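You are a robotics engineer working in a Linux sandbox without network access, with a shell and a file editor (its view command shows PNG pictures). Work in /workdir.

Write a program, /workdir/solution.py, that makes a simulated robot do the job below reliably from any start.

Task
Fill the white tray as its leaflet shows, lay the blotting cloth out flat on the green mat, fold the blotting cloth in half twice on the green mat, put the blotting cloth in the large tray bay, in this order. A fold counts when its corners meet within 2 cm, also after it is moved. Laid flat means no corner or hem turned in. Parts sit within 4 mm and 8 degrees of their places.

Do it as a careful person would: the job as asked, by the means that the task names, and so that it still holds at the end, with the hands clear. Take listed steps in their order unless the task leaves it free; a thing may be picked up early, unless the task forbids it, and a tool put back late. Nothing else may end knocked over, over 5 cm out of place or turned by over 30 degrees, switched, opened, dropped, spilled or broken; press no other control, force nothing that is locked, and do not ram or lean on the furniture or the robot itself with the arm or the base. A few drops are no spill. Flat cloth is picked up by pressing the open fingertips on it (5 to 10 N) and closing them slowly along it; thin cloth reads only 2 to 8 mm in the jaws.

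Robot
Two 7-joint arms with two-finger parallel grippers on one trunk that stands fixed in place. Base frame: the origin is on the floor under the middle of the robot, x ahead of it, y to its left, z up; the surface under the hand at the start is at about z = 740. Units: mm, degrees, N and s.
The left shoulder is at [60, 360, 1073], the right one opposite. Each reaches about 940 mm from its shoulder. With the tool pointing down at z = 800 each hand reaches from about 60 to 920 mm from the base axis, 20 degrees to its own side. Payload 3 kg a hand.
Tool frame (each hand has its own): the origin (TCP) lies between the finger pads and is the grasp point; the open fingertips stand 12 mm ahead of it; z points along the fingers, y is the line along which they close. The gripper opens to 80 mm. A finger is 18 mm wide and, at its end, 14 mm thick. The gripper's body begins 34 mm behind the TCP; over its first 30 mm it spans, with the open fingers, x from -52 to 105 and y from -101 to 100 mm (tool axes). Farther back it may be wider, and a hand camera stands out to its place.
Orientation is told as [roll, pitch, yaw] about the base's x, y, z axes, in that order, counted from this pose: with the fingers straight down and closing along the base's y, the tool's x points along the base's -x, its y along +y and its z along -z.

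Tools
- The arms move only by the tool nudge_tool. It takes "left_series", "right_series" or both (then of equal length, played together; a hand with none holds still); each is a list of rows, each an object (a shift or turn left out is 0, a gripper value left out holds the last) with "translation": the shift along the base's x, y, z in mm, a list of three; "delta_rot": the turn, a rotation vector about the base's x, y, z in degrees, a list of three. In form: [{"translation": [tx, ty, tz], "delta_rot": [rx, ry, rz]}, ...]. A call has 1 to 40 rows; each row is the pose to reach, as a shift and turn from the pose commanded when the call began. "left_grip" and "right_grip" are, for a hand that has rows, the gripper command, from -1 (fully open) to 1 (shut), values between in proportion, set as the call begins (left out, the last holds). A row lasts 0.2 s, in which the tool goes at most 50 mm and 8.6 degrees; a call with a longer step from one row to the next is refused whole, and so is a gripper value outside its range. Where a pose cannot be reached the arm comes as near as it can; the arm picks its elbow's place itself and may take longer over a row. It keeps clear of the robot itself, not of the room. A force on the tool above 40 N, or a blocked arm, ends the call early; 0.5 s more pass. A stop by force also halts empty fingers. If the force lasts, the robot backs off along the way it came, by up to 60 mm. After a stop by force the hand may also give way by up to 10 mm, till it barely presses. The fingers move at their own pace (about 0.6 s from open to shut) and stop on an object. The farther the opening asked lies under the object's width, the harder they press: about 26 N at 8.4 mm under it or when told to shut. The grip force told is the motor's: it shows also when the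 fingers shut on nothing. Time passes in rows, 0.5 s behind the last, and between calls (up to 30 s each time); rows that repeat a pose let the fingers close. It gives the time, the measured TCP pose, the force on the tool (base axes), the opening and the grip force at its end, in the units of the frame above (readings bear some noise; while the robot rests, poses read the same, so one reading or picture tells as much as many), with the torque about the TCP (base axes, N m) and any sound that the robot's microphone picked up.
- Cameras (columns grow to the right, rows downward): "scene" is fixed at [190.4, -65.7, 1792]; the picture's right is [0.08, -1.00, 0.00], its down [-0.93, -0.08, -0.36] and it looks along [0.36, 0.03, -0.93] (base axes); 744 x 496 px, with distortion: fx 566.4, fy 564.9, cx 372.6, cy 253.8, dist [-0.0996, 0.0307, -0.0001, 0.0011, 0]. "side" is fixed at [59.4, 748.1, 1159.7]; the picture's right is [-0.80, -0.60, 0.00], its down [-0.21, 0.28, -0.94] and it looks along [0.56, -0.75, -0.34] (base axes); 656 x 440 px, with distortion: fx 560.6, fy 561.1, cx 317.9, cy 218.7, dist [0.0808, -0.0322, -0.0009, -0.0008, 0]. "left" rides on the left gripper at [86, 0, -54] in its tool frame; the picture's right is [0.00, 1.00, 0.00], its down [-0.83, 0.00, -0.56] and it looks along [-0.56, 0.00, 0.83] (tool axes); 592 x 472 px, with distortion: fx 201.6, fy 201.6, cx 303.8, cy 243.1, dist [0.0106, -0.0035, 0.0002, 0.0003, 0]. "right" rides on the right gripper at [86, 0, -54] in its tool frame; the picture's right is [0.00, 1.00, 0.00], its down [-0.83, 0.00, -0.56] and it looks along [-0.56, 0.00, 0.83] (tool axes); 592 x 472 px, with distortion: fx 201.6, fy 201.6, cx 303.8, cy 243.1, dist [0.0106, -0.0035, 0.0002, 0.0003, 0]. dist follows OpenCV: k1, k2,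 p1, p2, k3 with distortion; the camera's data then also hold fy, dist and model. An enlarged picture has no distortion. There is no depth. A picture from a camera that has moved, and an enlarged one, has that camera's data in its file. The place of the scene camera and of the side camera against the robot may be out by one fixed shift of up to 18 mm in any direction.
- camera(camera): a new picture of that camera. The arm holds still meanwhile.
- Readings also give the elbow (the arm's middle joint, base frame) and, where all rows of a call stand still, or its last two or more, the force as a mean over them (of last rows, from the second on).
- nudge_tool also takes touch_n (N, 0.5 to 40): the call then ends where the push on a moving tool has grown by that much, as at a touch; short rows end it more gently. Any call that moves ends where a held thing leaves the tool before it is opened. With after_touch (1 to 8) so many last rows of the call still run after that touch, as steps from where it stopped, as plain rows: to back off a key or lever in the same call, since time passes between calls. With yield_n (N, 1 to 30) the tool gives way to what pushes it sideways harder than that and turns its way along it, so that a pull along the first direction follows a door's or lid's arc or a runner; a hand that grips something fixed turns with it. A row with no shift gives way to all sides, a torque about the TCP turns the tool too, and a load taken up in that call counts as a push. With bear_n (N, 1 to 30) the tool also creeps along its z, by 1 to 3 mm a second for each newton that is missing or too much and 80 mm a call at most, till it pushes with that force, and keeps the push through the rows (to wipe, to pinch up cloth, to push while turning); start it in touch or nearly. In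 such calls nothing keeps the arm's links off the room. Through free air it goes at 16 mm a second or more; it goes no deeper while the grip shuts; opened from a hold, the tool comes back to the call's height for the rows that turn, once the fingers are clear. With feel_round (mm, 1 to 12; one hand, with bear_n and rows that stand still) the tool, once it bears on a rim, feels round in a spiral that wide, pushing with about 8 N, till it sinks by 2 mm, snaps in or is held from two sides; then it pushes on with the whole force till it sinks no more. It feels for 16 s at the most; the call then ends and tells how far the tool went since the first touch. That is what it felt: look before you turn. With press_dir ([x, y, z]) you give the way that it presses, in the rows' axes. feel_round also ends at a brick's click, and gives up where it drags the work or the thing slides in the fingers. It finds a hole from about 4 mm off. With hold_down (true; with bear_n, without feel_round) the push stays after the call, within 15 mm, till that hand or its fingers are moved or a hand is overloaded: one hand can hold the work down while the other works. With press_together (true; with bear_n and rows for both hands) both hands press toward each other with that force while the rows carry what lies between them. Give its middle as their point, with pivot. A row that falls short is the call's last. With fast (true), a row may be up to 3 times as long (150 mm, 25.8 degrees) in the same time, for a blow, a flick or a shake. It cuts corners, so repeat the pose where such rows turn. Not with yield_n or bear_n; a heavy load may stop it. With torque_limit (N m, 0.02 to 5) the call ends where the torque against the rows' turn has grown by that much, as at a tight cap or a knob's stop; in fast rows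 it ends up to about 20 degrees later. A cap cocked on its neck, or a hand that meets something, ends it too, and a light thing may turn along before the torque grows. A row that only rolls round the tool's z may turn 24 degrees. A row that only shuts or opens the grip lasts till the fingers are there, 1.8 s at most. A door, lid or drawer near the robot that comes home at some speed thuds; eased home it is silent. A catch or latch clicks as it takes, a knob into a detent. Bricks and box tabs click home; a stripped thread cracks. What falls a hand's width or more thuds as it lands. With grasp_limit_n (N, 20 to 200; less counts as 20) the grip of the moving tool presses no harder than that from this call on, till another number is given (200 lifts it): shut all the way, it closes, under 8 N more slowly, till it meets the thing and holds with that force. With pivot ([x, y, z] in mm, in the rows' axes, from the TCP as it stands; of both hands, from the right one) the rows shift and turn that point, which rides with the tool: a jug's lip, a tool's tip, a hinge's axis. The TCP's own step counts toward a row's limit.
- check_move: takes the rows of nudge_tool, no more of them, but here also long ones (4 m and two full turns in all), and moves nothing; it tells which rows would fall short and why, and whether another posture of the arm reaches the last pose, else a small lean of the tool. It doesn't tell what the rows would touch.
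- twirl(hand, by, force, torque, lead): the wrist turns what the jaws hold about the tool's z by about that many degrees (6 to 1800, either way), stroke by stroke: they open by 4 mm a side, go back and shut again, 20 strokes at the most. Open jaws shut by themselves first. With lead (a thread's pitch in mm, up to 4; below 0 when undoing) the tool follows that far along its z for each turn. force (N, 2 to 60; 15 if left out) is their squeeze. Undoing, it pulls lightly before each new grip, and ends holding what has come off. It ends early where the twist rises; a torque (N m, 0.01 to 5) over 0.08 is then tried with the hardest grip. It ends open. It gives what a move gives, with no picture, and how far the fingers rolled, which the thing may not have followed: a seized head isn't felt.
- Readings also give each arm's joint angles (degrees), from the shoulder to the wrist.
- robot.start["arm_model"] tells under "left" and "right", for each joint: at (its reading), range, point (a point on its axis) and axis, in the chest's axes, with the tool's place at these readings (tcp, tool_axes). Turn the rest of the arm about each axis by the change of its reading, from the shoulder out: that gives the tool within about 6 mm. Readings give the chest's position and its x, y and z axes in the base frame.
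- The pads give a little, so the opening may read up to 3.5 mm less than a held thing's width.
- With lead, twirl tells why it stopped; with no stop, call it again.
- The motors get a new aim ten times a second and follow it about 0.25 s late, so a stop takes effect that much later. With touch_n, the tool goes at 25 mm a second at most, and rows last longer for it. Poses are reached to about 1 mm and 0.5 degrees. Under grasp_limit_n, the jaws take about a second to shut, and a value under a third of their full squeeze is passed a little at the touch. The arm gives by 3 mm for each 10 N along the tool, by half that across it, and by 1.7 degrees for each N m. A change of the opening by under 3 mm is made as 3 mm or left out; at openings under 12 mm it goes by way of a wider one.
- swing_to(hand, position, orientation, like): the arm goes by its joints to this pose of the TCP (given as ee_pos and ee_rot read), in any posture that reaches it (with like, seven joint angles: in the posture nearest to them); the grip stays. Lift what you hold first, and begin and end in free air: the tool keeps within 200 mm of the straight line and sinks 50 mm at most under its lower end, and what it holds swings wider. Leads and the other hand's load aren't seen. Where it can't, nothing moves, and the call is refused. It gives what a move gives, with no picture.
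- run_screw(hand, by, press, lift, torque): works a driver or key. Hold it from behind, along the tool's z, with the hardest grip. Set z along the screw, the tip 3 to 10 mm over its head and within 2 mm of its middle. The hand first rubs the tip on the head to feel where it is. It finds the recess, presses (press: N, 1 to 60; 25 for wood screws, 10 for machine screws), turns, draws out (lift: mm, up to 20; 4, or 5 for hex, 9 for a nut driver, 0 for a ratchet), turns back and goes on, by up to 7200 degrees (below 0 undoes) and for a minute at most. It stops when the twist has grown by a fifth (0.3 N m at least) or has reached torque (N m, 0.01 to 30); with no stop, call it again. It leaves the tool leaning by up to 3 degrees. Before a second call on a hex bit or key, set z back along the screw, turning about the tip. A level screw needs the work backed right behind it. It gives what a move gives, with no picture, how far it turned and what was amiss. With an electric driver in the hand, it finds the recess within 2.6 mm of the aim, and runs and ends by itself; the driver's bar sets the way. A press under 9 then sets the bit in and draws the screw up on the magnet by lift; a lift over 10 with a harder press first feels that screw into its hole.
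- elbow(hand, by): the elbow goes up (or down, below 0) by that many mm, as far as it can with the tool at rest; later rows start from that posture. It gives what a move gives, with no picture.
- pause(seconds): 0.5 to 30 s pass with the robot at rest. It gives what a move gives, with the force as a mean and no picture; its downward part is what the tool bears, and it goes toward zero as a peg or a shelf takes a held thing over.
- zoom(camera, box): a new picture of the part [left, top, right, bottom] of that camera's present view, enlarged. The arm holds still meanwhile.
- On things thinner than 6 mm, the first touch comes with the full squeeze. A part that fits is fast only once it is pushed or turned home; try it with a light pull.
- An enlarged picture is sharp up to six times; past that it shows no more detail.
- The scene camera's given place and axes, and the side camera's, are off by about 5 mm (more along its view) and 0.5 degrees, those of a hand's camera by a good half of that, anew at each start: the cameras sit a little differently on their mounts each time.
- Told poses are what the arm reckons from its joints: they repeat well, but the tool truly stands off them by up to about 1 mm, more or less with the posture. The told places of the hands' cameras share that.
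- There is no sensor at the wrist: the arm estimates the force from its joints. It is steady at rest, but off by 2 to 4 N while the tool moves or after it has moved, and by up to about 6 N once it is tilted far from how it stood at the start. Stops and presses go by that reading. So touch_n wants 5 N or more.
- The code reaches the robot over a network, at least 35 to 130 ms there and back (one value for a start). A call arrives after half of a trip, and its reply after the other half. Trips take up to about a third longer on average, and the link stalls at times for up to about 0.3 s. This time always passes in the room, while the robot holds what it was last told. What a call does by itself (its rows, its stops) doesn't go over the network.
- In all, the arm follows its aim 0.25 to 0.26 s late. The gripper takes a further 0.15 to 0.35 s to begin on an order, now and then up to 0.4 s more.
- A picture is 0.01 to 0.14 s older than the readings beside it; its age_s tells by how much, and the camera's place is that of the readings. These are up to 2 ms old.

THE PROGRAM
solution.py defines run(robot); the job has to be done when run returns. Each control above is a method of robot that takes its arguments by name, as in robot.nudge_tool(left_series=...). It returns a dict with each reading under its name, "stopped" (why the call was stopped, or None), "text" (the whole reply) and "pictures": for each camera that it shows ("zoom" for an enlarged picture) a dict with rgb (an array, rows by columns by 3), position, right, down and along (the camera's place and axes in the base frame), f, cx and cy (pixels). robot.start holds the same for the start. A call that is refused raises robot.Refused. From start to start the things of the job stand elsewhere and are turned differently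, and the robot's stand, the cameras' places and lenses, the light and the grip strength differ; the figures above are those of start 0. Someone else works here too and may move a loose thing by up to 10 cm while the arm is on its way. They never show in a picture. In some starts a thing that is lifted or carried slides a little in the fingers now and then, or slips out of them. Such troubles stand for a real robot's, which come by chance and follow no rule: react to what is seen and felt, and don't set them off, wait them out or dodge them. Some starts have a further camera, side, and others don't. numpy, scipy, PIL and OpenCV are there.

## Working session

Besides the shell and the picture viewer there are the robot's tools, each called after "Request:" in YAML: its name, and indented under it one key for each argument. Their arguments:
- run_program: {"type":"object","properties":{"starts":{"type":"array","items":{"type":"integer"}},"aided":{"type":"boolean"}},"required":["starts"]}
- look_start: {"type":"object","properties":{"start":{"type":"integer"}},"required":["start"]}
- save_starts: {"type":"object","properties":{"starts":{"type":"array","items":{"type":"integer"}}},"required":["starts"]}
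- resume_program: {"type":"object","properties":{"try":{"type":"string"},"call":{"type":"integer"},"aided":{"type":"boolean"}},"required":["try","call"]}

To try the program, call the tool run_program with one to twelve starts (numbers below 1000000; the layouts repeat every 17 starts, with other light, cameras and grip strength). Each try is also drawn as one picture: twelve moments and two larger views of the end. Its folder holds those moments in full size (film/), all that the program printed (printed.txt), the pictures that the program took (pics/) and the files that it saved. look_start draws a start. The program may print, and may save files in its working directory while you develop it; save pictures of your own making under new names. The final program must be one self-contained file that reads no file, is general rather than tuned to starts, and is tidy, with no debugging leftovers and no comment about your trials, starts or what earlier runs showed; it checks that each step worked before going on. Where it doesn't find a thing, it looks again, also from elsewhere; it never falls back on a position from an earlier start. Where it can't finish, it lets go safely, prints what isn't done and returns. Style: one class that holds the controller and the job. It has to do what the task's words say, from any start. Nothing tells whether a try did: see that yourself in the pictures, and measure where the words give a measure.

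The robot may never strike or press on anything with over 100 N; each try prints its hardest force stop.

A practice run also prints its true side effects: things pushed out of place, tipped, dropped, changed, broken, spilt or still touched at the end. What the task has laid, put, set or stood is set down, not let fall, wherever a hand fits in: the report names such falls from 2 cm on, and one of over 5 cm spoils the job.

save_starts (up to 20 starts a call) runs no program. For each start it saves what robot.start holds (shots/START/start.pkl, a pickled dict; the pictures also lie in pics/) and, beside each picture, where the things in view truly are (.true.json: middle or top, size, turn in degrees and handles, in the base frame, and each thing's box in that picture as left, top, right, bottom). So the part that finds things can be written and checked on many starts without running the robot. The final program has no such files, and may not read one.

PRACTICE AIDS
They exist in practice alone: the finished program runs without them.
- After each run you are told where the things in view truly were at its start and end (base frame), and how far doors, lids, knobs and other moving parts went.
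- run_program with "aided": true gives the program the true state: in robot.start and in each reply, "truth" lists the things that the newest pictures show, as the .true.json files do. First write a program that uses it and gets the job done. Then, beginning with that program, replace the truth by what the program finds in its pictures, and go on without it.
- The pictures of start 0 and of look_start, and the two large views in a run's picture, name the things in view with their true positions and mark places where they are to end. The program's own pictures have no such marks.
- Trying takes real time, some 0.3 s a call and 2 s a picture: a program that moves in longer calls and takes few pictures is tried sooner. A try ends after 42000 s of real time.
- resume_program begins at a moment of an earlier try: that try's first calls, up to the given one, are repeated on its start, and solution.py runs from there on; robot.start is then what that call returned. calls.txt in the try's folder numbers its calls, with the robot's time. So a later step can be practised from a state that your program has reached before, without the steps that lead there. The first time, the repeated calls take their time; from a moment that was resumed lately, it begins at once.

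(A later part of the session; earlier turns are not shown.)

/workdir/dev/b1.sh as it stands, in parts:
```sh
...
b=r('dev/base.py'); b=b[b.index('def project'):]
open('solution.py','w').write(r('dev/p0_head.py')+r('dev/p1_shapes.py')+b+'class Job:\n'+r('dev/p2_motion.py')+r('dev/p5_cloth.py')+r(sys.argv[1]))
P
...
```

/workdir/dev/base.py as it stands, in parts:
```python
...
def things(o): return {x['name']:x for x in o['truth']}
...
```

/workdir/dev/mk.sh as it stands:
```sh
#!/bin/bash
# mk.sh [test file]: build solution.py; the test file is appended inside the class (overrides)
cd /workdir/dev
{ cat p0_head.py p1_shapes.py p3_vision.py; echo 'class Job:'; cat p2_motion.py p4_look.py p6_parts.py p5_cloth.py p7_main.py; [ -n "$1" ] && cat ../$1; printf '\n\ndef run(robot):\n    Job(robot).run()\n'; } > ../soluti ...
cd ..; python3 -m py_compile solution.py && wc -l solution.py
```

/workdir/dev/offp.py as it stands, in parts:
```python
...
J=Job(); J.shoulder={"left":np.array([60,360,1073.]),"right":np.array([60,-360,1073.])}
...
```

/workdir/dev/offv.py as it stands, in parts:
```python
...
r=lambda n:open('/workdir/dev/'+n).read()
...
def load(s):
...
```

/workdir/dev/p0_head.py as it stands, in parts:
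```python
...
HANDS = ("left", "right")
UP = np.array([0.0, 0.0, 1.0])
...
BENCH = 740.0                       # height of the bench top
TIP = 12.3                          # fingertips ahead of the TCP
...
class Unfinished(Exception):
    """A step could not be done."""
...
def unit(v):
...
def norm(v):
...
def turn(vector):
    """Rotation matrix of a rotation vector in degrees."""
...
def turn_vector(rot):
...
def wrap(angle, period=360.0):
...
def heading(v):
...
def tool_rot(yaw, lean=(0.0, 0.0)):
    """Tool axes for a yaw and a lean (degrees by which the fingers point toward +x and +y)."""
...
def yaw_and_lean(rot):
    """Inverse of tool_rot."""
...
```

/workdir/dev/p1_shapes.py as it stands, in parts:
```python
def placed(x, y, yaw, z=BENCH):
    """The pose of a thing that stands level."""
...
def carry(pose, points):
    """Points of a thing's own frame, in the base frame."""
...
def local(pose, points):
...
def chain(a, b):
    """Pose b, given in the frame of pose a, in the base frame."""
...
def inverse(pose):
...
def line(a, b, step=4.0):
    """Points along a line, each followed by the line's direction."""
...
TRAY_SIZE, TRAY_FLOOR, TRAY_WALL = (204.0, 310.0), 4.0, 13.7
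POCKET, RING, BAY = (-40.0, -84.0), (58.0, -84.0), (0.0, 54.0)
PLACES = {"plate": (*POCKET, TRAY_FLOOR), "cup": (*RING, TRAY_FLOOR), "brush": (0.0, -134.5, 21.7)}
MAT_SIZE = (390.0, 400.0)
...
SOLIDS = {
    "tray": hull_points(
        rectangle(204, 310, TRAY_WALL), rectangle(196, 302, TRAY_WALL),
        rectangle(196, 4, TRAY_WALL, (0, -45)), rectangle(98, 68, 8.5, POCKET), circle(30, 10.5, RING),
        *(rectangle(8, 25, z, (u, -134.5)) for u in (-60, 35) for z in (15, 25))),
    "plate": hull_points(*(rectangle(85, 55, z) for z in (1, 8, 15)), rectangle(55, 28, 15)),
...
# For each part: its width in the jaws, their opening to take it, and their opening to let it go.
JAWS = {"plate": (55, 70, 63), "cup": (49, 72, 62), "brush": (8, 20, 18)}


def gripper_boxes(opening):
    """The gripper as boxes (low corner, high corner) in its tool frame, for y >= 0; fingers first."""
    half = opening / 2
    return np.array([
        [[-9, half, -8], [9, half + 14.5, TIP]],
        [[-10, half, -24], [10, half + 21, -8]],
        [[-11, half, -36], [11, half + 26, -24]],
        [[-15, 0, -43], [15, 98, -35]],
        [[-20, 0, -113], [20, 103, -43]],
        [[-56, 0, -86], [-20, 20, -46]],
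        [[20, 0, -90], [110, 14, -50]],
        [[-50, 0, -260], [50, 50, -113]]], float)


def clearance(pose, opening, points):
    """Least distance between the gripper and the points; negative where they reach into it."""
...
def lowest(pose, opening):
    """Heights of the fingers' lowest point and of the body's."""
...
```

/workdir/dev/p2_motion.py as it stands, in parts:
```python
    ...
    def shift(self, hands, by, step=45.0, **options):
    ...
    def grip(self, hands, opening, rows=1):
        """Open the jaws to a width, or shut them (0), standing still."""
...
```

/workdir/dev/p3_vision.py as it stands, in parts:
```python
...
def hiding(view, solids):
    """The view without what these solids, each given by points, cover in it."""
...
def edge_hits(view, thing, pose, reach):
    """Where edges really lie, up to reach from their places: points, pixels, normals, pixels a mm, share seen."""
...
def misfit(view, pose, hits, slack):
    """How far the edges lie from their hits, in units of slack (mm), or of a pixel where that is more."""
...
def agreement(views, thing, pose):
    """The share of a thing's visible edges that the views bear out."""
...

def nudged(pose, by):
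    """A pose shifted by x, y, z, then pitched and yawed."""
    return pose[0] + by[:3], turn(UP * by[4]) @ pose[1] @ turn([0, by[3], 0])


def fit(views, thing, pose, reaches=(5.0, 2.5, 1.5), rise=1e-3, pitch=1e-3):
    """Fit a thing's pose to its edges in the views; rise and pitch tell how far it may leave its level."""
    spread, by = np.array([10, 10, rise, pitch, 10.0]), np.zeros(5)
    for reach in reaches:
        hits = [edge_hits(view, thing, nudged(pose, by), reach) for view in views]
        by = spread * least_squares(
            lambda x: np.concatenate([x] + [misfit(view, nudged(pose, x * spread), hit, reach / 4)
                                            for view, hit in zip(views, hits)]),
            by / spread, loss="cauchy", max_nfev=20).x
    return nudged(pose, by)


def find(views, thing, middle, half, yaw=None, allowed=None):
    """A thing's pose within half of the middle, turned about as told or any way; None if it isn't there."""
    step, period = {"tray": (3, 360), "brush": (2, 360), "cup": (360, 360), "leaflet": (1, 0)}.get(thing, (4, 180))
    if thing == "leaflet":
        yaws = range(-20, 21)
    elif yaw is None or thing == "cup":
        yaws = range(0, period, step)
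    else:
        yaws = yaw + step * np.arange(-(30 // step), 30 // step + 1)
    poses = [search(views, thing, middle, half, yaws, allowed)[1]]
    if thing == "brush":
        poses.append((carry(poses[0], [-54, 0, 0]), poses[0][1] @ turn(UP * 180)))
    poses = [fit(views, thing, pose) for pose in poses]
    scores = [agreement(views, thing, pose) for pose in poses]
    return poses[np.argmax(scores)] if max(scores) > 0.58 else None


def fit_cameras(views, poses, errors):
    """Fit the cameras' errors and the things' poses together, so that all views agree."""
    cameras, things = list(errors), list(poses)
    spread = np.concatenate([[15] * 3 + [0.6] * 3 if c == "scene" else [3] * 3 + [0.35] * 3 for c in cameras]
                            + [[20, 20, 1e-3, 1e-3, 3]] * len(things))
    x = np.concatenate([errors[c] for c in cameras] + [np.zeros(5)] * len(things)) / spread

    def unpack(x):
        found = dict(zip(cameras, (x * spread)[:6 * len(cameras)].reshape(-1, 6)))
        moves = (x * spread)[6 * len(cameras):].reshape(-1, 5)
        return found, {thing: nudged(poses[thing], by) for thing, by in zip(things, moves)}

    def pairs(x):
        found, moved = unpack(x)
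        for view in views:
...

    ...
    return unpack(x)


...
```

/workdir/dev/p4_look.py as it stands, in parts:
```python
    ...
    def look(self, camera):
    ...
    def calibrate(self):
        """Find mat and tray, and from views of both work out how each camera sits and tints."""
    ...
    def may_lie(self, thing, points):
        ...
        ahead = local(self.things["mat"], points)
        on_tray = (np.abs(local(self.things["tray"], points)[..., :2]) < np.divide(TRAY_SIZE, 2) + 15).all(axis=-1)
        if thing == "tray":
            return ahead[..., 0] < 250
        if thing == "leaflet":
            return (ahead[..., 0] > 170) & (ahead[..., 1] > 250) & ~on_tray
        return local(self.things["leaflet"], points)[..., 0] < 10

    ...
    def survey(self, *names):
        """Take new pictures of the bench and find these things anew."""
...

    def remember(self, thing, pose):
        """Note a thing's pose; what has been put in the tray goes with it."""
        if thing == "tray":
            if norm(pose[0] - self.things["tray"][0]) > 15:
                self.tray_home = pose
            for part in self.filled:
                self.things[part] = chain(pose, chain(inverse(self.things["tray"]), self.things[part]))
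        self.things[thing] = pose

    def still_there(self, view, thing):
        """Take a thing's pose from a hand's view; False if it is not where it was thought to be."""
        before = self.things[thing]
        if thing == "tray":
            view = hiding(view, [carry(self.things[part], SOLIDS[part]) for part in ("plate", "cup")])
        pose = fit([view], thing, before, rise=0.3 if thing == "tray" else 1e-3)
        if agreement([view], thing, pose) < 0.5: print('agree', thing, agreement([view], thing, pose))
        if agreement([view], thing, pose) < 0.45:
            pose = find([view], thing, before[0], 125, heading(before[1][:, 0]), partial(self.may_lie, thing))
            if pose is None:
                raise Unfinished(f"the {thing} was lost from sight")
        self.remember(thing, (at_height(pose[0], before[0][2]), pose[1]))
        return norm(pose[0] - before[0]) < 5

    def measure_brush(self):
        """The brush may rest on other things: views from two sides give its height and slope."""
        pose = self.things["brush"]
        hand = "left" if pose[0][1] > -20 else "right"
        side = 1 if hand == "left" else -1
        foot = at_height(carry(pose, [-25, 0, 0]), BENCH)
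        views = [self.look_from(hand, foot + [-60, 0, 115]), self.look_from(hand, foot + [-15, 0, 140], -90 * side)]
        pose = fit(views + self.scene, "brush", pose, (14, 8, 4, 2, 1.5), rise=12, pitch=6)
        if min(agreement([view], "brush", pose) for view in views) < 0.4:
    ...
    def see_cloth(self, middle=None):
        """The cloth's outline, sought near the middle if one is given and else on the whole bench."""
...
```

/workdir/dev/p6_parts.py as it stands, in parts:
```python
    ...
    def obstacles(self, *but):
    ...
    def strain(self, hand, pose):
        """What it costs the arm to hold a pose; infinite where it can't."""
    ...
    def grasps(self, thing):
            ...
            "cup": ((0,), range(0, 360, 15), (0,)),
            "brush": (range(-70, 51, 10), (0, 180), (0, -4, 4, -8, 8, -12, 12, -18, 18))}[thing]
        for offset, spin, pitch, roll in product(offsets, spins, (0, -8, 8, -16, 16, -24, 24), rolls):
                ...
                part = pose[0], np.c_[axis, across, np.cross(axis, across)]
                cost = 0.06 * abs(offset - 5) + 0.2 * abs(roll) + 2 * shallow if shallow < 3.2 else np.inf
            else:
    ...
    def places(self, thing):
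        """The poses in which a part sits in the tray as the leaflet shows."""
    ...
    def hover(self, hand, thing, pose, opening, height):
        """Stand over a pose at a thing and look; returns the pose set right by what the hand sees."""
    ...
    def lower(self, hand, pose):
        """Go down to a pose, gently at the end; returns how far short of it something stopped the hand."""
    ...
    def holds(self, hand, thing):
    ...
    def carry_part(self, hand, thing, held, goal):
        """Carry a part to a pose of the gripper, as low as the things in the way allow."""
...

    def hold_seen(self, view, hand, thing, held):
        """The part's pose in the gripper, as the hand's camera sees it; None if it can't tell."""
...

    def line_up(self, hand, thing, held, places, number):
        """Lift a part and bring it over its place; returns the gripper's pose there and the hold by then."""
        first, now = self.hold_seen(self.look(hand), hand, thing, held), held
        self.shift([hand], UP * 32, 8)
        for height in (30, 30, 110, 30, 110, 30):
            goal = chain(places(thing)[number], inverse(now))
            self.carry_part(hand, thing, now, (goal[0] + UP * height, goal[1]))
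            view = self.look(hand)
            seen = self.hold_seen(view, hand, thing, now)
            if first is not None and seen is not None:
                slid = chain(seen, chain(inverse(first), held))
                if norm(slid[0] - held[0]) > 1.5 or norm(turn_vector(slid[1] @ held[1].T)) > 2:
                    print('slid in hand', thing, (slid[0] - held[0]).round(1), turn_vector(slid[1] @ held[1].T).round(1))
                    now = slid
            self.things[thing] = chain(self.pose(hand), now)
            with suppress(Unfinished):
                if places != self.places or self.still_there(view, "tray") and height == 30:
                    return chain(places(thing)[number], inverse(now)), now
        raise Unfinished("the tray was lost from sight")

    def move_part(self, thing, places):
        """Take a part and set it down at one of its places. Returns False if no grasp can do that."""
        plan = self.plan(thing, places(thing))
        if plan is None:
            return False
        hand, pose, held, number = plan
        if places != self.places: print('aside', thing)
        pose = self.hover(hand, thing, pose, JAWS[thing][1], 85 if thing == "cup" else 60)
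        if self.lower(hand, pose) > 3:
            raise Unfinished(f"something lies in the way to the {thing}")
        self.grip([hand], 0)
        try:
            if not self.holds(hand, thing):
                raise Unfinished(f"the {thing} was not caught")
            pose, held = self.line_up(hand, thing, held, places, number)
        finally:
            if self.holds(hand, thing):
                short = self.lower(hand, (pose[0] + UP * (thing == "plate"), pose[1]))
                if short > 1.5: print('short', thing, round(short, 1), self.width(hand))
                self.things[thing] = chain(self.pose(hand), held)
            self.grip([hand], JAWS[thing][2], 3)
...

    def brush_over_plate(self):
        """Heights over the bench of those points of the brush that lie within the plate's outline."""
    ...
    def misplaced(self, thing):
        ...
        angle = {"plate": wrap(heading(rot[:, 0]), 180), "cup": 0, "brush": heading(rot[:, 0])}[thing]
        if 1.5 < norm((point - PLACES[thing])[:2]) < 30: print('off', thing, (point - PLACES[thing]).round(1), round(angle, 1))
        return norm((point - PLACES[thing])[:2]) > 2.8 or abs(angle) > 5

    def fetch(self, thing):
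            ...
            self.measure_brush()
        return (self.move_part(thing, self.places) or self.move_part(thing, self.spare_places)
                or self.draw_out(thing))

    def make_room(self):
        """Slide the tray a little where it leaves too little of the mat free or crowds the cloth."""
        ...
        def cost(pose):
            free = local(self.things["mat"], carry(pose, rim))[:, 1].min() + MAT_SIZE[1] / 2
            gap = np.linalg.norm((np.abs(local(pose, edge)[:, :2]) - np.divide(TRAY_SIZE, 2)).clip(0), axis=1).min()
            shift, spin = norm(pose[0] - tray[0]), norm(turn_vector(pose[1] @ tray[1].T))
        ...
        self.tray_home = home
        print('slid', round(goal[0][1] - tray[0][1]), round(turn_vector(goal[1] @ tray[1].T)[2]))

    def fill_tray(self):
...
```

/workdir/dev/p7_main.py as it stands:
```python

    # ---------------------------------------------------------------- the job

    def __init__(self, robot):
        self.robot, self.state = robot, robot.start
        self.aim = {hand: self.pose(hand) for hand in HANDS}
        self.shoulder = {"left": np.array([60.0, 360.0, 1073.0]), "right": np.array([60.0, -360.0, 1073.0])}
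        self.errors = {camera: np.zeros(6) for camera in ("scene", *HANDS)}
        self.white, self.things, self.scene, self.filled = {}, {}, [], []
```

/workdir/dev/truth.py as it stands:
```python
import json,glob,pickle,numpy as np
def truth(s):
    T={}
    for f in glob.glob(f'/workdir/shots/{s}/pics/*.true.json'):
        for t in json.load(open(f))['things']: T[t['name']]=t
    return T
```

View /tmp/m.png

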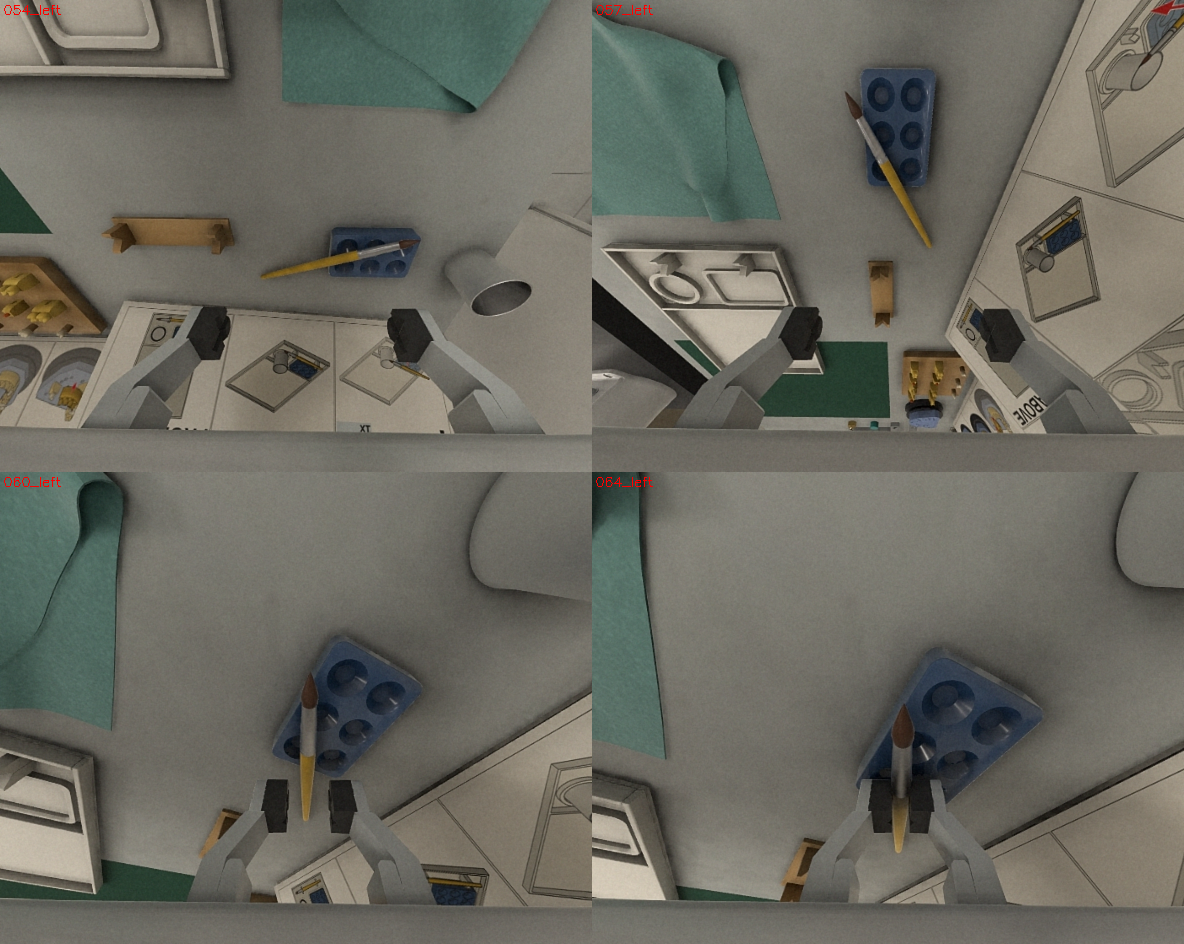

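```bash
cd /workdir; ls runs/039_start3 runs/039_start3/film; P=runs/039_start3/pics; python3 dev/mont.py /tmp/m.png 3 460 $P/163_right.png $P/168_right.png $P/184_right.png $P/188_right.png $P/192_right.png runs/039_start6/pics/$(ls runs/039_start6/pics | grep -E '(left|right).png' | awk -F_ '$1>186' | head -1); ls runs/039_start6/pics | grep -E '(left|right).png' | tr '\n' ' '
```

```text
runs/039_start3:
calls.txt
film
film.png
pics
printed.txt
solution.py

runs/039_start3/film:
00_0s.png
01_15s.png
02_35s.png
03_63s.png
04_87s.png
05_106s.png
06_135s.png
07_167s.png
08_198s.png
09_240s.png
10_294s.png
11_313s.png
000_left.png 000_right.png 005_left.png 007_left.png 010_left.png 014_right.png 016_right.png 019_right.png 030_left.png 043_left.png 047_left.png 052_left.png 067_left.png 077_left.png 081_left.png 086_left.png 099_left.png 102_left.png 111_left.png 113_left.png 115_left.png 118_left.png 123_right.png 126_left.png 129_left.png 131_left.png 145_left.png 147_left.png 149_left.png 163_left.png 165_left.png 167_left.png 180_left.png 183_left.png 185_left.png 189_left.png 204_right.png 207_right.png 210_right.png 215_right.png 218_right.png 231_left.png 233_left.png 238_right.png 242_right.png 245_right.png 259_right.png 262_right.png 266_right.png 270_right.png 273_right.png 286_left.png 288_left.png 293_right.png 297_right.png 300_right.png 
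```

View /tmp/m.png

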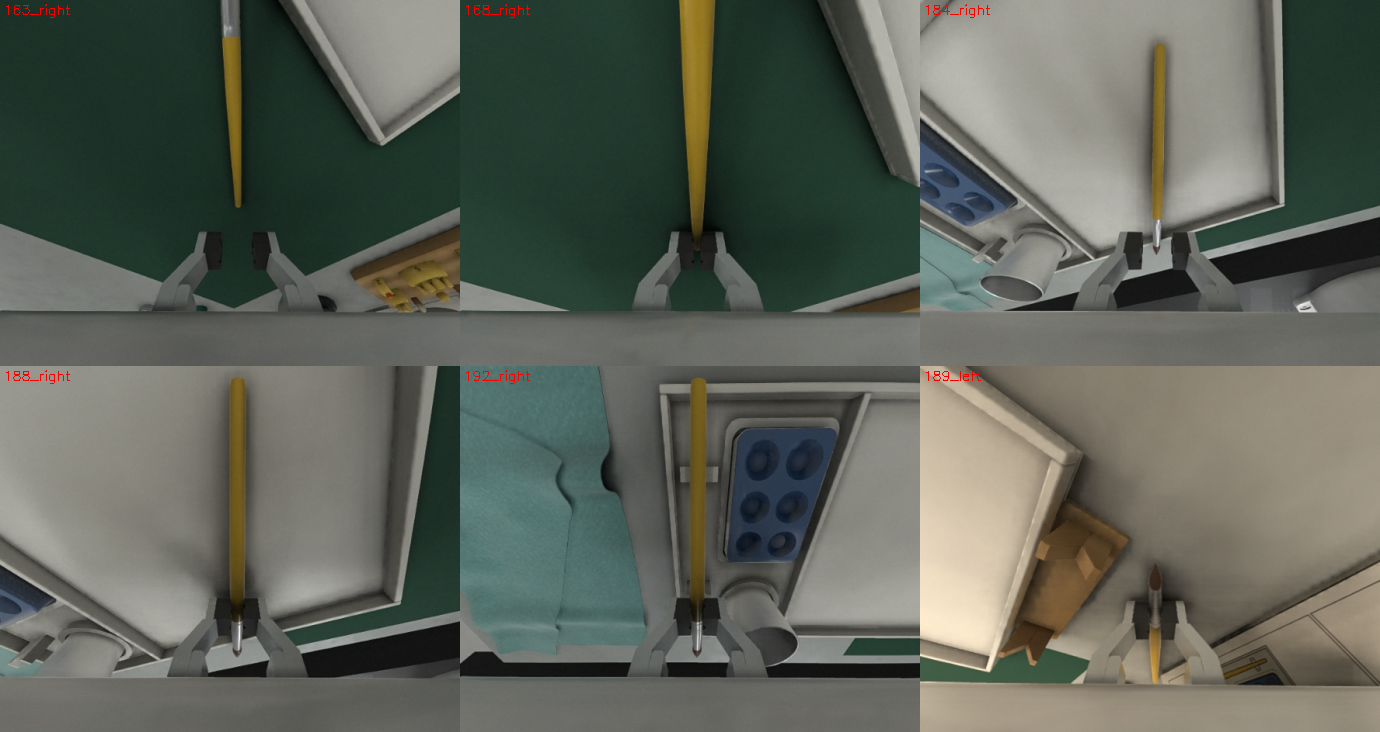

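```bash
cd /workdir; P=runs/039_start3/pics; Q=runs/039_start6/pics; python3 dev/mont.py /tmp/m.png 4 350 $P/105_left.png $P/109_left.png $Q/081_left.png $Q/086_left.png $P/084_left.png $P/088_left.png $Q/047_left.png $Q/052_left.png; cat dev/offv.py | head -40; python3 -c "
import pickle
for f in ['runs/007_start6/close.pkl','runs/005_start6/survey.pkl']:
    try:
        d=pickle.load(open(f,'rb')); print(f,list(d.keys()) if isinstance(d,dict) else len(d))
    except Exception as e: print(e)
"
```

```text
import sys,pickle,time,numpy as np
sys.path.insert(0,'/workdir/dev')
r=lambda n:open('/workdir/dev/'+n).read()
exec(r('p0_head.py')+r('p1_shapes.py')+r('p3_vision.py'))
from truth import truth
from base import rot_of
NAMES={'tray':'build-up tray','plate':'welled mixing plate','cup':'rinsing cup','brush':'build-up brush','rest':'wooden brush rest','leaflet':'build-up tray leaflet'}
SURVEY=(1,2,3,5,6,7,8,9,10,13,15,16)
def mkview(d,hand=None,white=(1,1,1)):
    c=d['pic']; axes=np.c_[c['right'],c['down'],c['along']]
    v=dict(rgb=c['rgb'].astype('f4'),told=(np.array(c['position']),axes),mount=np.eye(3),lens=c.get('dist') if c.get('dist') is not None else np.zeros(5),
      focal=np.array([c['f'],c.get('fy') or c['f']]),centre=np.array([c['cx'],c['cy']]),white=np.array(white),hidden=np.zeros(c['rgb'].shape[:2],bool),camera=hand or 'scene',shades={})
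    v=corrected(v,np.zeros(6))
    if hand:
        s=d['state']; P=np.array(s[hand+'_ee_pos']),rot_of(s[hand+'_ee_rot']); v['mount']=P[1]; m=np.zeros(c['rgb'].shape[:2],'u1')
        B=gripper_boxes(s[hand+'_width'])
        for sg in(1,-1):
            pts=np.array([[x,y*sg,z] for lo,hi in B[:3] for x in(lo[0],hi[0]) for y in(lo[1],hi[1]) for z in(lo[2],hi[2])])
            cv2.fillConvexPoly(m,cv2.convexHull(project(v,carry(P,pts)).astype('i4')),1)
        m[425:]=1; v['hidden']=m>0
    return v
def draw(v,items,name='rgb'):
    im=v['rgb'][:,:,::-1].astype('u1').copy()
    for t,p in items:
        for u in project(v,carry(p,edges_seen(v,t,p)[:,:3])): cv2.circle(im,tuple((u.clip(-2000,2000)*16).astype(int).tolist()),10,(0,0,255),-1,cv2.LINE_AA,4)
    return im
def load(s):
    D=pickle.load(open(f'/workdir/runs/005_start{s}/survey.pkl','rb')); err,P=pickle.load(open(f'/tmp/cal{s}_6.pkl','rb')); V={}; W={}
    for n in ['scene','l0','r0']+list(D):
        v=mkview(D[n],{'l':'left','r':'right'}.get(n[0])); v=corrected(v,err[v['camera']])
        if v['camera'] not in W: W[v['camera']]=np.median(sample(v['rgb'],project(v,carry(P['tray'],rectangle(100,100,4,BAY)[:,:3]))[None])[0],axis=0)*[.79,.815,.835]
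        v['white']=W[v['camera']]; V[n]=v
    T=truth(s)
    for d in D.values():
        tr=d['truth']; T.update(tr if isinstance(tr,dict) else {t['name']:t for t in tr})
    return V,P,T
runs/007_start6/close.pkl ['scene', 'z_mat', 'z_tray', 'z_small', 'z_leaf', 'z_above', 'z_brush', 'z_plate', 's_small', 's_cup', 's_leaf', 'h0', 'h1', 'h2', 'z_leaf2']
runs/005_start6/survey.pkl ['scene', 'z_tray', 'z_mat', 'z_cloth', 'z_plate', 'z_cup', 'z_brush', 'z_back', 'l_cup', 'l_brush', 'l0', 'l1', 'l2', 'r0', 'r1', 'r2']
```

View /tmp/m.png

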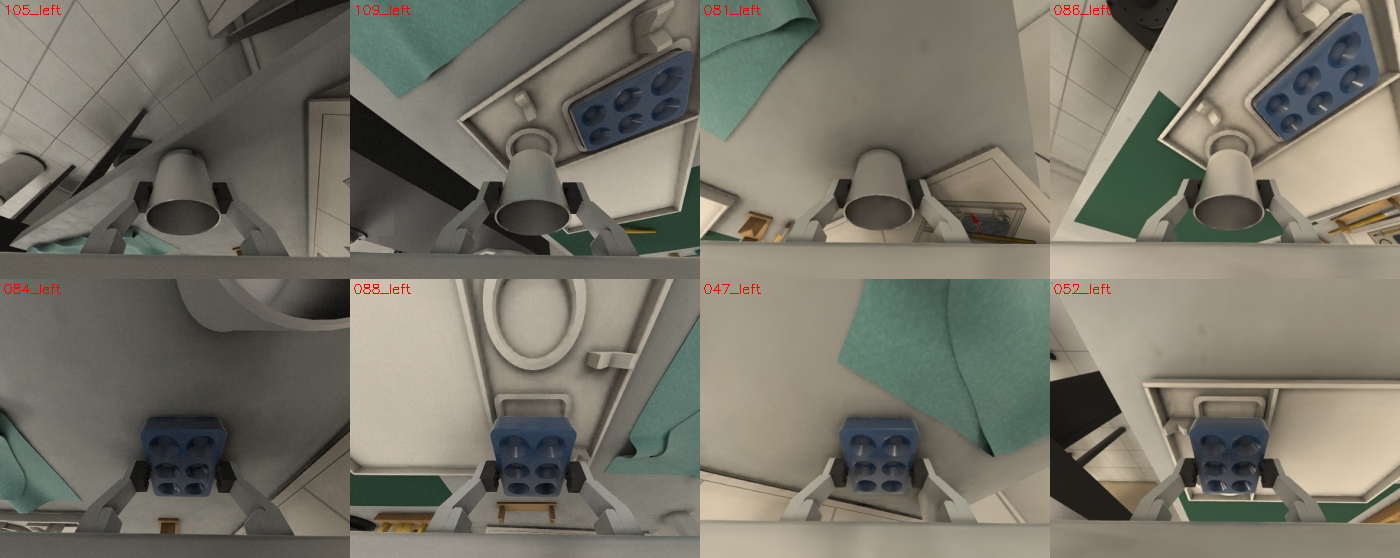

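```bash
cd /workdir; cat dev/offp.py; cat /tmp/t7.py; python3 - <<'E'
exec(open('/workdir/dev/offv.py').read())
L=pickle.load(open('/workdir/dev/layouts.pkl','rb'))
for s,T in L.items():
    lf=T['leaflet']; b=T['brush']; r=T['rest']
    print(s,'brush',b[0].round(0),round(heading(b[1][:,0])),'pitch',round(np.degrees(np.arcsin(b[1][2,0]))),'foot',local(lf,carry(b,[[-85,0,0],[85,0,0]]))[:,0].round(),'rest',local(b,r[0]).round()[:2],round(wrap(heading(r[1][:,0])-heading(b[1][:,0]),180)),'plate',local(b,T['plate'][0]).round()[:2],'pfoot',local(lf,T['plate'][0]).round()[:2],'cfoot',local(lf,T['cup'][0]).round()[:2])
E
```

```text
import sys,pickle,time,numpy as np
sys.path.insert(0,'/workdir/dev')
r=lambda n:open('/workdir/dev/'+n).read()
exec(r('p0_head.py')+r('p1_shapes.py')+r('p3_vision.py')+'class Job:\n'+r('p2_motion.py')+r('p4_look.py')+r('p5_cloth.py')+r('p6_parts.py'))
J=Job(); J.shoulder={"left":np.array([60,360,1073.]),"right":np.array([60,-360,1073.])}
L=pickle.load(open('/workdir/dev/layouts.pkl','rb')); np.set_printoptions(precision=0,suppress=True)
exec(open('dev/offp.py').read())
for s,(W,b) in L.items():
    J.things=dict(W); J.filled=[]; o=f'{s}:'; t0=time.time()
    if s in(3,5,8):
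        z0,z1=b['foot_top_z']; J.things['brush']=(W['brush'][0],W['brush'][1]@turn([0,{3:-11,5:10,8:-14}[s],0]))
    def show(t,pl):
        p=J.plan(t,pl(t))
        if p is None: return None
        h,pose,held,n=p; return f" {t[:2]}{'' if pl==J.places else '*'} {h[0]} lean{yaw_and_lean(pose[1])[1]} s{local(J.things[t],pose[0]+7*pose[1][:,2])[0]:.0f} gap{J.room(pose,JAWS[t][1],J.obstacles(t)):.0f}"
    J.hover=lambda h,t,p,op,he:(globals().update(R=f" RAKE {t} {h[0]} lean{yaw_and_lean(p[1])[1]} s{local(J.things[t],p[0])[0]:.0f} gap{J.room(p,op,J.obstacles()):.1f}"),p)[1]
    J.lower=lambda *a:0; J.shift=lambda *a:0
    for t in (['brush'] if s in(3,5) else [])+['plate','cup']+([] if s in(3,5) else ['brush']):
        R=' NONE'; x=show(t,J.places) or show(t,J.spare_places) or (J.draw_out(t),R)[1]; o+=x+' |'
        J.things[t]=J.places(t)[0]
    print(o,round(time.time()-t0))Traceback (most recent call last):
  File "<stdin>", line 4, in <module>
TypeError: tuple indices must be integers or slices, not str
```

```bash
cd /workdir; python3 - <<'E'
exec(open('/workdir/dev/offv.py').read())
np.set_printoptions(precision=0,suppress=True)
L=pickle.load(open('/workdir/dev/layouts.pkl','rb'))
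for s,(T,bb) in L.items():
    lf=T['leaflet']; b=T['brush']; r=T['rest']
    print(s,'brush',b[0],round(heading(b[1][:,0])),'z',bb['foot_top_z'],'foot',local(lf,carry(b,[[-85,0,0],[85,0,0]]))[:,0],'rest',local(b,r[0])[:2],round(wrap(heading(r[1][:,0])-heading(b[1][:,0]),180)),'plate',local(b,T['plate'][0])[:2],'pfoot',local(lf,T['plate'][0])[:2],'cfoot',local(lf,T['cup'][0])[:2])
E
python3 - <<'E'
import pickle,cv2,numpy as np
d=pickle.load(open('/workdir/runs/007_start6/close.pkl','rb'))
for k in ['z_above','z_leaf2','s_leaf','h2']:
    v=d[k]; p=v['pic'] if 'pic' in v else v
    cv2.imwrite(f'/tmp/{k}.png',p['rgb'][:,:,::-1])
E
cd /workdir; python3 dev/mont.py /tmp/m.png 2 700 /tmp/z_above.png /tmp/z_leaf2.png
```

```text
1 brush [816. 158. 744.] 83 z [738.0, 751.0] foot [-50. -29.] rest [-88.  25.] -4 plate [40. 73.] pfoot [-108.   84.] cfoot [-109.  181.]
2 brush [823. 192. 744.] -97 z [738.0, 751.0] foot [-48. -63.] rest [167.  -8.] 7 plate [-34. -71.] pfoot [-123.   87.] cfoot [-67. 180.]
3 brush [669. 133. 759.] 117 z [738.0, 780.0] foot [ -61. -153.] rest [-128.   92.] -27 plate [ 42. -18.] pfoot [-114.   83.] cfoot [-106.  196.]
5 brush [758. 158. 753.] -81 z [737.0, 769.0] foot [-53. -32.] rest [ 78. -26.] -9 plate [-83.   1.] pfoot [-52.  69.] cfoot [-79. 195.]
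6 brush [841.  77. 744.] 104 z [737.0, 752.0] foot [ -3. -44.] rest [14. 42.] 0 plate [242.  17.] pfoot [-99.  78.] cfoot [-68. 174.]
7 brush [838. -40. 763.] -116 z [756.0, 769.0] foot [ -41. -124.] rest [-13.   1.] 0 plate [-166. -101.] pfoot [-90.  92.] cfoot [-192.  254.]
8 brush [799. 104. 760.] -86 z [738.0, 783.0] foot [-65. -54.] rest [67. -3.] -4 plate [-122.  -70.] pfoot [-137.   25.] cfoot [-93. 138.]
9 brush [847. 148. 744.] 91 z [738.0, 751.0] foot [-41. -55.] rest [-120.   54.] -1 plate [90. 33.] pfoot [-89.  87.] cfoot [-129.  192.]
10 brush [779. 215. 744.] 101 z [736.0, 752.0] foot [-27. -60.] rest [-227.   79.] -11 plate [-106.   50.] pfoot [-72.  34.] cfoot [-120.  150.]
13 brush [733. 176. 744.] 84 z [738.0, 751.0] foot [-47. -32.] rest [-53.  33.] 6 plate [123.  41.] pfoot [-70.  64.] cfoot [-108.  175.]
15 brush [784.  53. 745.] 76 z [738.0, 751.0] foot [-72. -23.] rest [-145.   10.] 9 plate [44. 34.] pfoot [-67.  79.] cfoot [-97. 196.]
16 brush [783.  64. 744.] 66 z [737.0, 752.0] foot [-95. -20.] rest [52. 44.] 17 plate [161. 108.] pfoot [-83.  39.] cfoot [-47. 205.]
```

View /tmp/m.png

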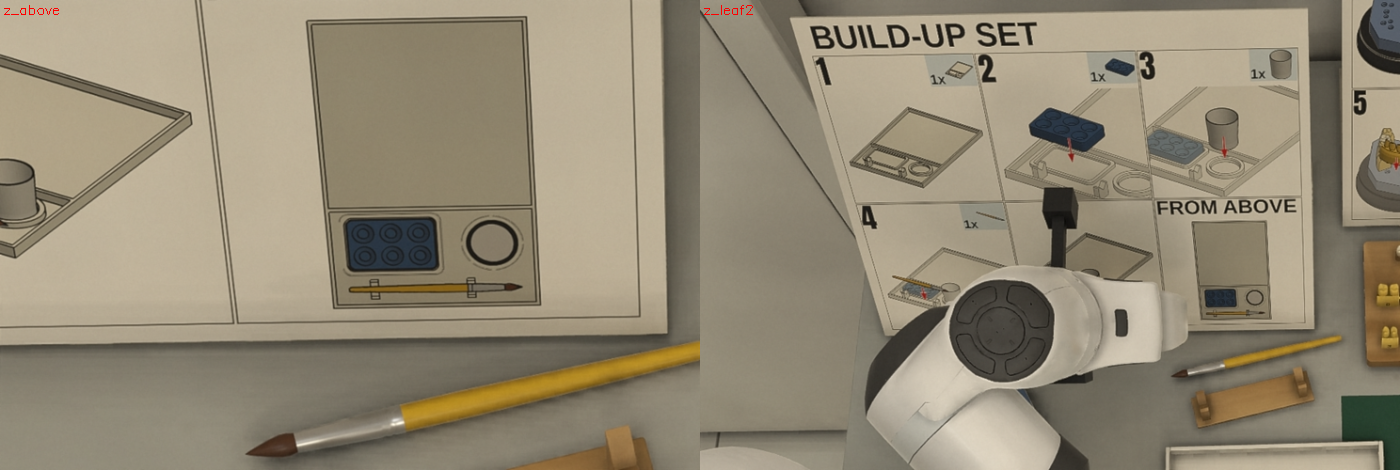

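```bash
cd /workdir; python3 - <<'E'
import re
def sub(f,a,b,cnt=1):
    s=open(f).read(); assert a in s,(f,a); open(f,'w').write(s.replace(a,b,cnt))
def between(f,a,b,new):
    s=open(f).read(); i=s.index(a); j=s.index(b,i) if b else len(s); open(f,'w').write(s[:i]+new+s[j:])
sub('dev/p1_shapes.py','-134.5, 21.7)','-134.5, 22.8)')
sub('dev/p1_shapes.py','"brush": (8, 20, 18)','"brush": (8, 20, 15)')
f='dev/p3_vision.py'
between(f,'def nudged(','def find(','''def nudged(pose, by):
    """A pose shifted by x, y, z, then rolled, pitched and yawed."""
    return pose[0] + by[:3], turn(UP * by[5]) @ pose[1] @ turn([by[3], by[4], 0])


def fit(views, thing, pose, reaches=(5.0, 2.5, 1.5), leeway=(0.0, 0.0, 0.0)):
    """Fit a thing's pose to its edges in the views; leeway tells how far it may rise, roll and pitch."""
    spread, by = np.array([10, 10, *leeway, 10]) + 1e-3, np.zeros(6)
    for reach in reaches:
        hits = [edge_hits(view, thing, nudged(pose, by), reach) for view in views]
        by = spread * least_squares(
            lambda x: np.concatenate([x] + [misfit(view, nudged(pose, x * spread), hit, reach / 4)
                                            for view, hit in zip(views, hits)]),
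            by / spread, loss="cauchy", max_nfev=20).x
    return nudged(pose, by)


''')
sub(f,'[[20, 20, 1e-3, 1e-3, 3]] * len(things))','[[20, 20, 3]] * len(things))')
sub(f,'[np.zeros(5)] * len(things))','[np.zeros(3)] * len(things))')
sub(f,'''.reshape(-1, 5)
        return found, {thing: nudged(poses[thing], by) for thing, by in zip(things, moves)}''','''.reshape(-1, 3)
        return found, {thing: nudged(poses[thing], np.insert(by, 2, [0, 0, 0])) for thing, by in zip(things, moves)}''')
f='dev/p4_look.py'
between(f,'    def remember(','    def measure_brush','''    def remember(self, thing, pose):
        """Note a thing's pose; what has been put in the tray goes with it."""
        tray = self.things["tray"]
        if thing == "tray":
            if norm(pose[0] - tray[0]) > 15:
                self.tray_home = pose
            for part in self.filled:
                self.things[part] = chain(pose, chain(inverse(tray), self.things[part]))
        if thing in ("tray", "plate", "cup"):
            raised = thing != "tray" and beyond_tray(tray, pose[0]) == 0
            pose = placed(*pose[0][:2], heading(pose[1][:, 0]), BENCH + TRAY_FLOOR * raised)
        self.things[thing] = pose

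    def still_there(self, view, thing):
        """Take a thing's pose from a hand's view; False if it is not where it was thought to be."""
        before = self.things[thing]
        if thing == "tray":
            view = hiding(view, [carry(self.things[part], SOLIDS[part]) for part in ("plate", "cup")])
        pose = fit([view], thing, before, leeway=(0.3 * (thing == "tray"), 0, 0))
        if thing in ("plate", "cup") and agreement([view], thing, pose) < 0.62:
            pose = fit([view], thing, pose, (8, 5, 2.5, 1.5), leeway=(4, 6, 6) if thing == "plate" else (3, 0, 0))
        if agreement([view], thing, pose) < 0.42:
            pose = find([view], thing, before[0], 125, heading(before[1][:, 0]), partial(self.may_lie, thing))
            if pose is None:
                raise Unfinished(f"the {thing} was lost from sight")
        self.remember(thing, pose)
        return norm((pose[0] - before[0])[:2]) < 7

''')
sub(f,'(14, 8, 4, 2, 1.5), rise=12, pitch=6)','(14, 8, 4, 2, 1.5), leeway=(12, 0, 6))')
sub(f,'''        on_tray = (np.abs(local(self.things["tray"], points)[..., :2]) < np.divide(TRAY_SIZE, 2) + 15).all(axis=-1)
''','')
sub(f,'& ~on_tray','& (beyond_tray(self.things["tray"], points) > 15)')
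sub('dev/p1_shapes.py','def gripper_boxes','''def beyond_tray(tray, points):
    """How far points lie outside the outline of a tray at that pose."""
    return np.linalg.norm((np.abs(local(tray, points)[..., :2]) - np.divide(TRAY_SIZE, 2)).clip(0), axis=-1)


def gripper_boxes''')
f='dev/p6_parts.py'
sub(f,'(range(-70, 51, 10), (0, 180)','(range(-50, 41, 10), (0, 180)')
sub(f,'cost = 0.06 * abs(offset - 5) + 0.2','cost = 0.004 * (offset - 5) ** 2 + 0.2')
between(f,'    def hold_seen(','    def brush_over_plate','''    def line_up(self, hand, thing, held, places, number):
        """Lift a part and bring it over its place; returns the gripper's pose for setting it down."""
        self.shift([hand], UP * 32, 8)
        for height in (30, 30, 110, 30, 110, 30):
            goal = chain(places(thing)[number], inverse(held))
            self.carry_part(hand, thing, held, (goal[0] + UP * height, goal[1]))
            self.things[thing] = chain(self.pose(hand), held)
            with suppress(Unfinished):
                if places != self.places or self.still_there(self.look(hand), "tray") and height == 30:
                    return chain(places(thing)[number], inverse(held))
        raise Unfinished("the tray was lost from sight")

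    def move_part(self, thing, places):
        """Take a part and set it down at one of its places. Returns False if no grasp can do that."""
        plan = self.plan(thing, places(thing))
        if plan is None:
            return False
        hand, pose, held, number = plan
        pose = self.hover(hand, thing, pose, JAWS[thing][1], 85 if thing == "cup" else 60)
        if self.lower(hand, pose) > 3:
            raise Unfinished(f"something lies in the way to the {thing}")
        self.grip([hand], 0)
        try:
            if not self.holds(hand, thing):
                raise Unfinished(f"the {thing} was not caught")
            pose = self.line_up(hand, thing, held, places, number)
        finally:
            self.grip([hand], 0)
            if self.holds(hand, thing):
                self.lower(hand, (pose[0] + UP * (thing == "plate"), pose[1]))
            self.things[thing] = chain(pose, held)
            self.grip([hand], JAWS[thing][2], 3)
            self.shift([hand], UP * 45, 12)
        return True

    def rake(self, thing, pull, spots, opening):
        """Draw a thing along, the fingertips behind it at the best of the spots (point, distance, cost)."""
        points, others, options = self.obstacles(), self.obstacles(thing, "leaflet"), []
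        for (spot, distance, cost), hand, pitch, gap in product(spots, HANDS, range(0, 25, 4), (11, 13, 16)):
            rot = tool_rot(heading(-pull), -pull[:2] * pitch)
            tcp = spot - pull * gap - TIP * rot[:, 2]
            pose = tcp + UP * (spot[2] - lowest((tcp, rot), opening)[0]), rot
            by = pull * (gap - 9 + max(12, distance))
            room = min(self.room(pose, opening, points), clearance((pose[0] + by, rot), opening, others))
            if room > 0.3:
                options.append((cost + self.strain(hand, pose) + 2 * max(0, 4 - room), hand, pose, by))
        cost, hand, pose, by = min(options, key=lambda option: option[0], default=(np.inf,) * 4)
        if cost == np.inf:
            return False
        if self.lower(hand, self.hover(hand, thing, pose, opening, 60)) > 3:
            raise Unfinished(f"the fingers did not get behind the {thing}")
        self.shift([hand], by, 4)
        self.shift([hand], -pull * 3 + UP * 45, 12)
        return True

    def shift_rest(self):
        """Draw the brush rest a little toward the robot, once only."""
        rest = self.things["rest"]
        pull = rest[1][:, 1] * -np.sign(rest[1][:, 1] @ self.things["leaflet"][1][:, 0])
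        self.rest_shifted = self.rake("rest", pull, [(rest[0] - pull * 15 + UP * 12, 38, 0)], 80)
        return self.rest_shifted

    def draw_out(self, thing):
        """Make room for the gripper's body between a part and the leaflet. Returns False if that can't be done."""
        pose, leaflet = self.things[thing], self.things["leaflet"]
        pull = -leaflet[1][:, 0]
        if thing != "brush":
            behind = pose[0] - pull * ((pose[0] - carry(pose, SOLIDS[thing])) @ pull).max()
            return self.rake(thing, pull, [(behind + UP * 8, 84 + local(leaflet, pose[0])[0], 0)], 30)
        others, spots, least = local(leaflet, self.obstacles("brush", "leaflet")), [], np.inf
        for s in range(-50, 51, 5):
            spot = carry(pose, [s, 0, 0])
            swept = line((s - 14 if s > 0 else -85, 0, 0), (85 if s > 0 else s + 14, 0, 0))[:, :3]
            ahead, beside, _ = (local(leaflet, carry(pose, swept))[:, None] - others).T
            free = ahead[(np.abs(beside) < 6) & (ahead > 0)].min(initial=200) - 26
            wanted = 74 + local(leaflet, spot)[0]
            least = min(least, wanted - free)
            spots.append((spot - pull * 4.5 - UP * min(6.0, spot[2] - BENCH - 1.5), min(wanted, free),
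                          0.03 * abs(s) + 0.3 * max(0, wanted - free)))
        return least > 18 and not self.rest_shifted and self.shift_rest() or self.rake("brush", pull, spots, 0)

''')
sub(f,'''        if 1.5 < norm((point - PLACES[thing])[:2]) < 30: print('off', thing, (point - PLACES[thing]).round(1), round(angle, 1))
''','')
sub(f,'''gap = np.linalg.norm((np.abs(local(pose, edge)[:, :2]) - np.divide(TRAY_SIZE, 2)).clip(0), axis=1).min()''','gap = beyond_tray(pose, edge).min()')
sub(f,'''        print('slid', round(goal[0][1] - tray[0][1]), round(turn_vector(goal[1] @ tray[1].T)[2]))
''','')
sub(f,'''        return (self.move_part(thing, self.places) or self.move_part(thing, self.spare_places)
                or self.draw_out(thing))''','''        on_mat = (np.abs(local(self.things["mat"], self.things[thing][0])[:2]) < 130).all()
        return (self.move_part(thing, self.places) or not on_mat and self.move_part(thing, self.spare_places)
                or self.draw_out(thing))''')
sub('dev/p7_main.py','{}, {}, [], []','{}, {}, [], []\n        self.tray_home, self.cloth, self.rest_shifted = None, None, False')
E
cat > dev/t_log.py <<'E'
    NM={'tray':'build-up tray','plate':'welled mixing plate','cup':'rinsing cup','brush':'build-up brush','rest':'wooden brush rest','cloth':'blotting cloth'}
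    def tr(self):
        return {t['name']:t for t in self.robot.camera(camera='scene').get('truth',[])}
    def wrap_log(self,name,f):
        g=getattr(self,name)
        def w(*a,**k):
            r=g(*a,**k); m=f(r,*a,**k)
            if m: print(m)
            return r
        setattr(self,name,w)
    def log_parts(self):
        np.set_printoptions(suppress=True,precision=1)
        def err(t):
            T=self.tr().get(self.NM[t]); p=self.things[t]
            return None if T is None else (local(p,T['centre'])-[0,0,{'plate':7.5,'cup':25}.get(t,0)]).round(1).tolist()
        self.wrap_log('measure_brush',lambda r:f"mb {err('brush')}")
        self.wrap_log('hover',lambda r,h,t,*a:t=='brush' and f"hv {err('brush')}")
        self.wrap_log('rake',lambda r,t,*a:f"rake {t} {r}")
        self.wrap_log('plan',lambda r,t,p:f"plan {t} none" if r is None else t=='brush' and f"plan {r[0][0]} s{-(r[2][0]-[0,0,8])@r[2][1][:,0]:.0f} lean{yaw_and_lean(r[1][1])[1].round().tolist()}")
        def off(r,t):
            p=chain(inverse(self.things['tray']),self.things[t])[0]-PLACES[t]
            return (1.5<norm(p[:2])<30) and f"off {t} {p.round(1).tolist()}"
        self.wrap_log('misplaced',off)
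    def end_parts(self):
        T=self.tr(); tr=T['build-up tray']; tr=placed(*tr['centre'][:2],tr['yaw'])
        print('END',[(local(tr,T[self.NM[k]]['centre'])-PLACES[k]-[0,0,{'plate':7.5,'cup':25}.get(k,0)]).round().astype(int).tolist() for k in PLACES if self.NM[k] in T],self.state['time_s'])
E
cat > dev/t_fill.py <<'E'
    def run(self):
        import traceback
        self.log_parts()
        try:
            self.calibrate(); self.survey('tray','leaflet','rest',*PLACES); self.see_cloth(); self.make_room(); self.survey('tray'); self.fill_tray()
        except Exception as e:
            print(traceback.format_exc()[-400:] if not isinstance(e,Unfinished) else e)
        self.end_parts()
E
sed -i 's#\[ -n "$1" \] && cat ../$1;#[ -n "$1" ] \&\& cat t_log.py ../$1;#' dev/mk.sh; bash dev/mk.sh dev/t_fill.py
cat > /tmp/t7.py <<'E'
exec(open('dev/offp.py').read())
for s,(W,b) in L.items():
    J.things=dict(W); J.filled=[]; J.rest_shifted=False; o=f'{s}:'; t0=time.time()
    if s in(3,5,8):
        z0,z1=b['foot_top_z']; J.things['brush']=(W['brush'][0],W['brush'][1]@turn([0,{3:-11,5:10,8:-14}[s],0]))
    def show(t,pl):
        p=J.plan(t,pl(t))
        if p is None: return None
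        h,pose,held,n=p; return f" {t[:2]}{'' if pl==J.places else '*'} {h[0]} ln{yaw_and_lean(pose[1])[1]} s{local(J.things[t],pose[0]+7*pose[1][:,2])[0]:.0f} g{J.room(pose,JAWS[t][1],J.obstacles(t)):.0f}"
    def hov(h,t,p,op,he): globals().update(R=f" RAKE {t} {h[0]} s{local(J.things[t],p[0])[0]:.0f} g{J.room(p,op,J.obstacles()):.1f}",RT=t,N=0); return p
    def sh(h,by,st):
        global N,R
        if N==0: J.things[RT]=(J.things[RT][0]+by-unit(by)*3,J.things[RT][1]); R+=f' by{norm(by):.0f}'
        N+=1
    J.hover=hov; J.lower=lambda *a:0; J.shift=sh
    for t in (['brush'] if s in(3,5) else [])+['plate','cup']+([] if s in(3,5) else ['brush']):
        for k in range(4):
            R=' NONE'; x=show(t,J.places) or show(t,J.spare_places)
            if x: o+=x+' |' if t=='brush' or '*' in x else ''; break
            J.draw_out(t); o+=R
        J.things[t]=J.places(t)[0]
    print(o,round(time.time()-t0))
E
python3 /tmp/t7.py
```

```text
1293 solution.py
1: RAKE brush l s7 g5.3 by42 br l ln[0. 0.] s0 g6 | 3
2: RAKE brush l s-2 g6.0 by26 br l ln[0. 0.] s10 g6 | 3
3: br l ln[0. 0.] s20 g3 | 2
5: br* l ln[18.  3.] s-0 g8 | RAKE plate l s-1 g4.5 by39 pl* l ln[0. 0.] s0 g18 | 4
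6: RAKE rest l s0 g4.3 by45 RAKE brush l s31 g3.5 by49 RAKE brush l s30 g3.9 by19 br* l ln[0. 0.] s10 g2 | 5
7: br r ln[14.  2.] s10 g7 | 1
8: br l ln[4. 0.] s0 g5 | 1
9: RAKE brush l s4 g5.7 by33 br l ln[0. 0.] s10 g6 | 3
10: RAKE brush l s-4 g4.3 by37 br l ln[0. 0.] s10 g7 | 2
13: RAKE brush l s32 g6.0 by44 br l ln[0. 0.] s20 g1 | 3
15: br l ln[ 8. -2.] s-40 g4 | 1
16: br l ln[ 4. -2.] s-20 g5 | 1
```

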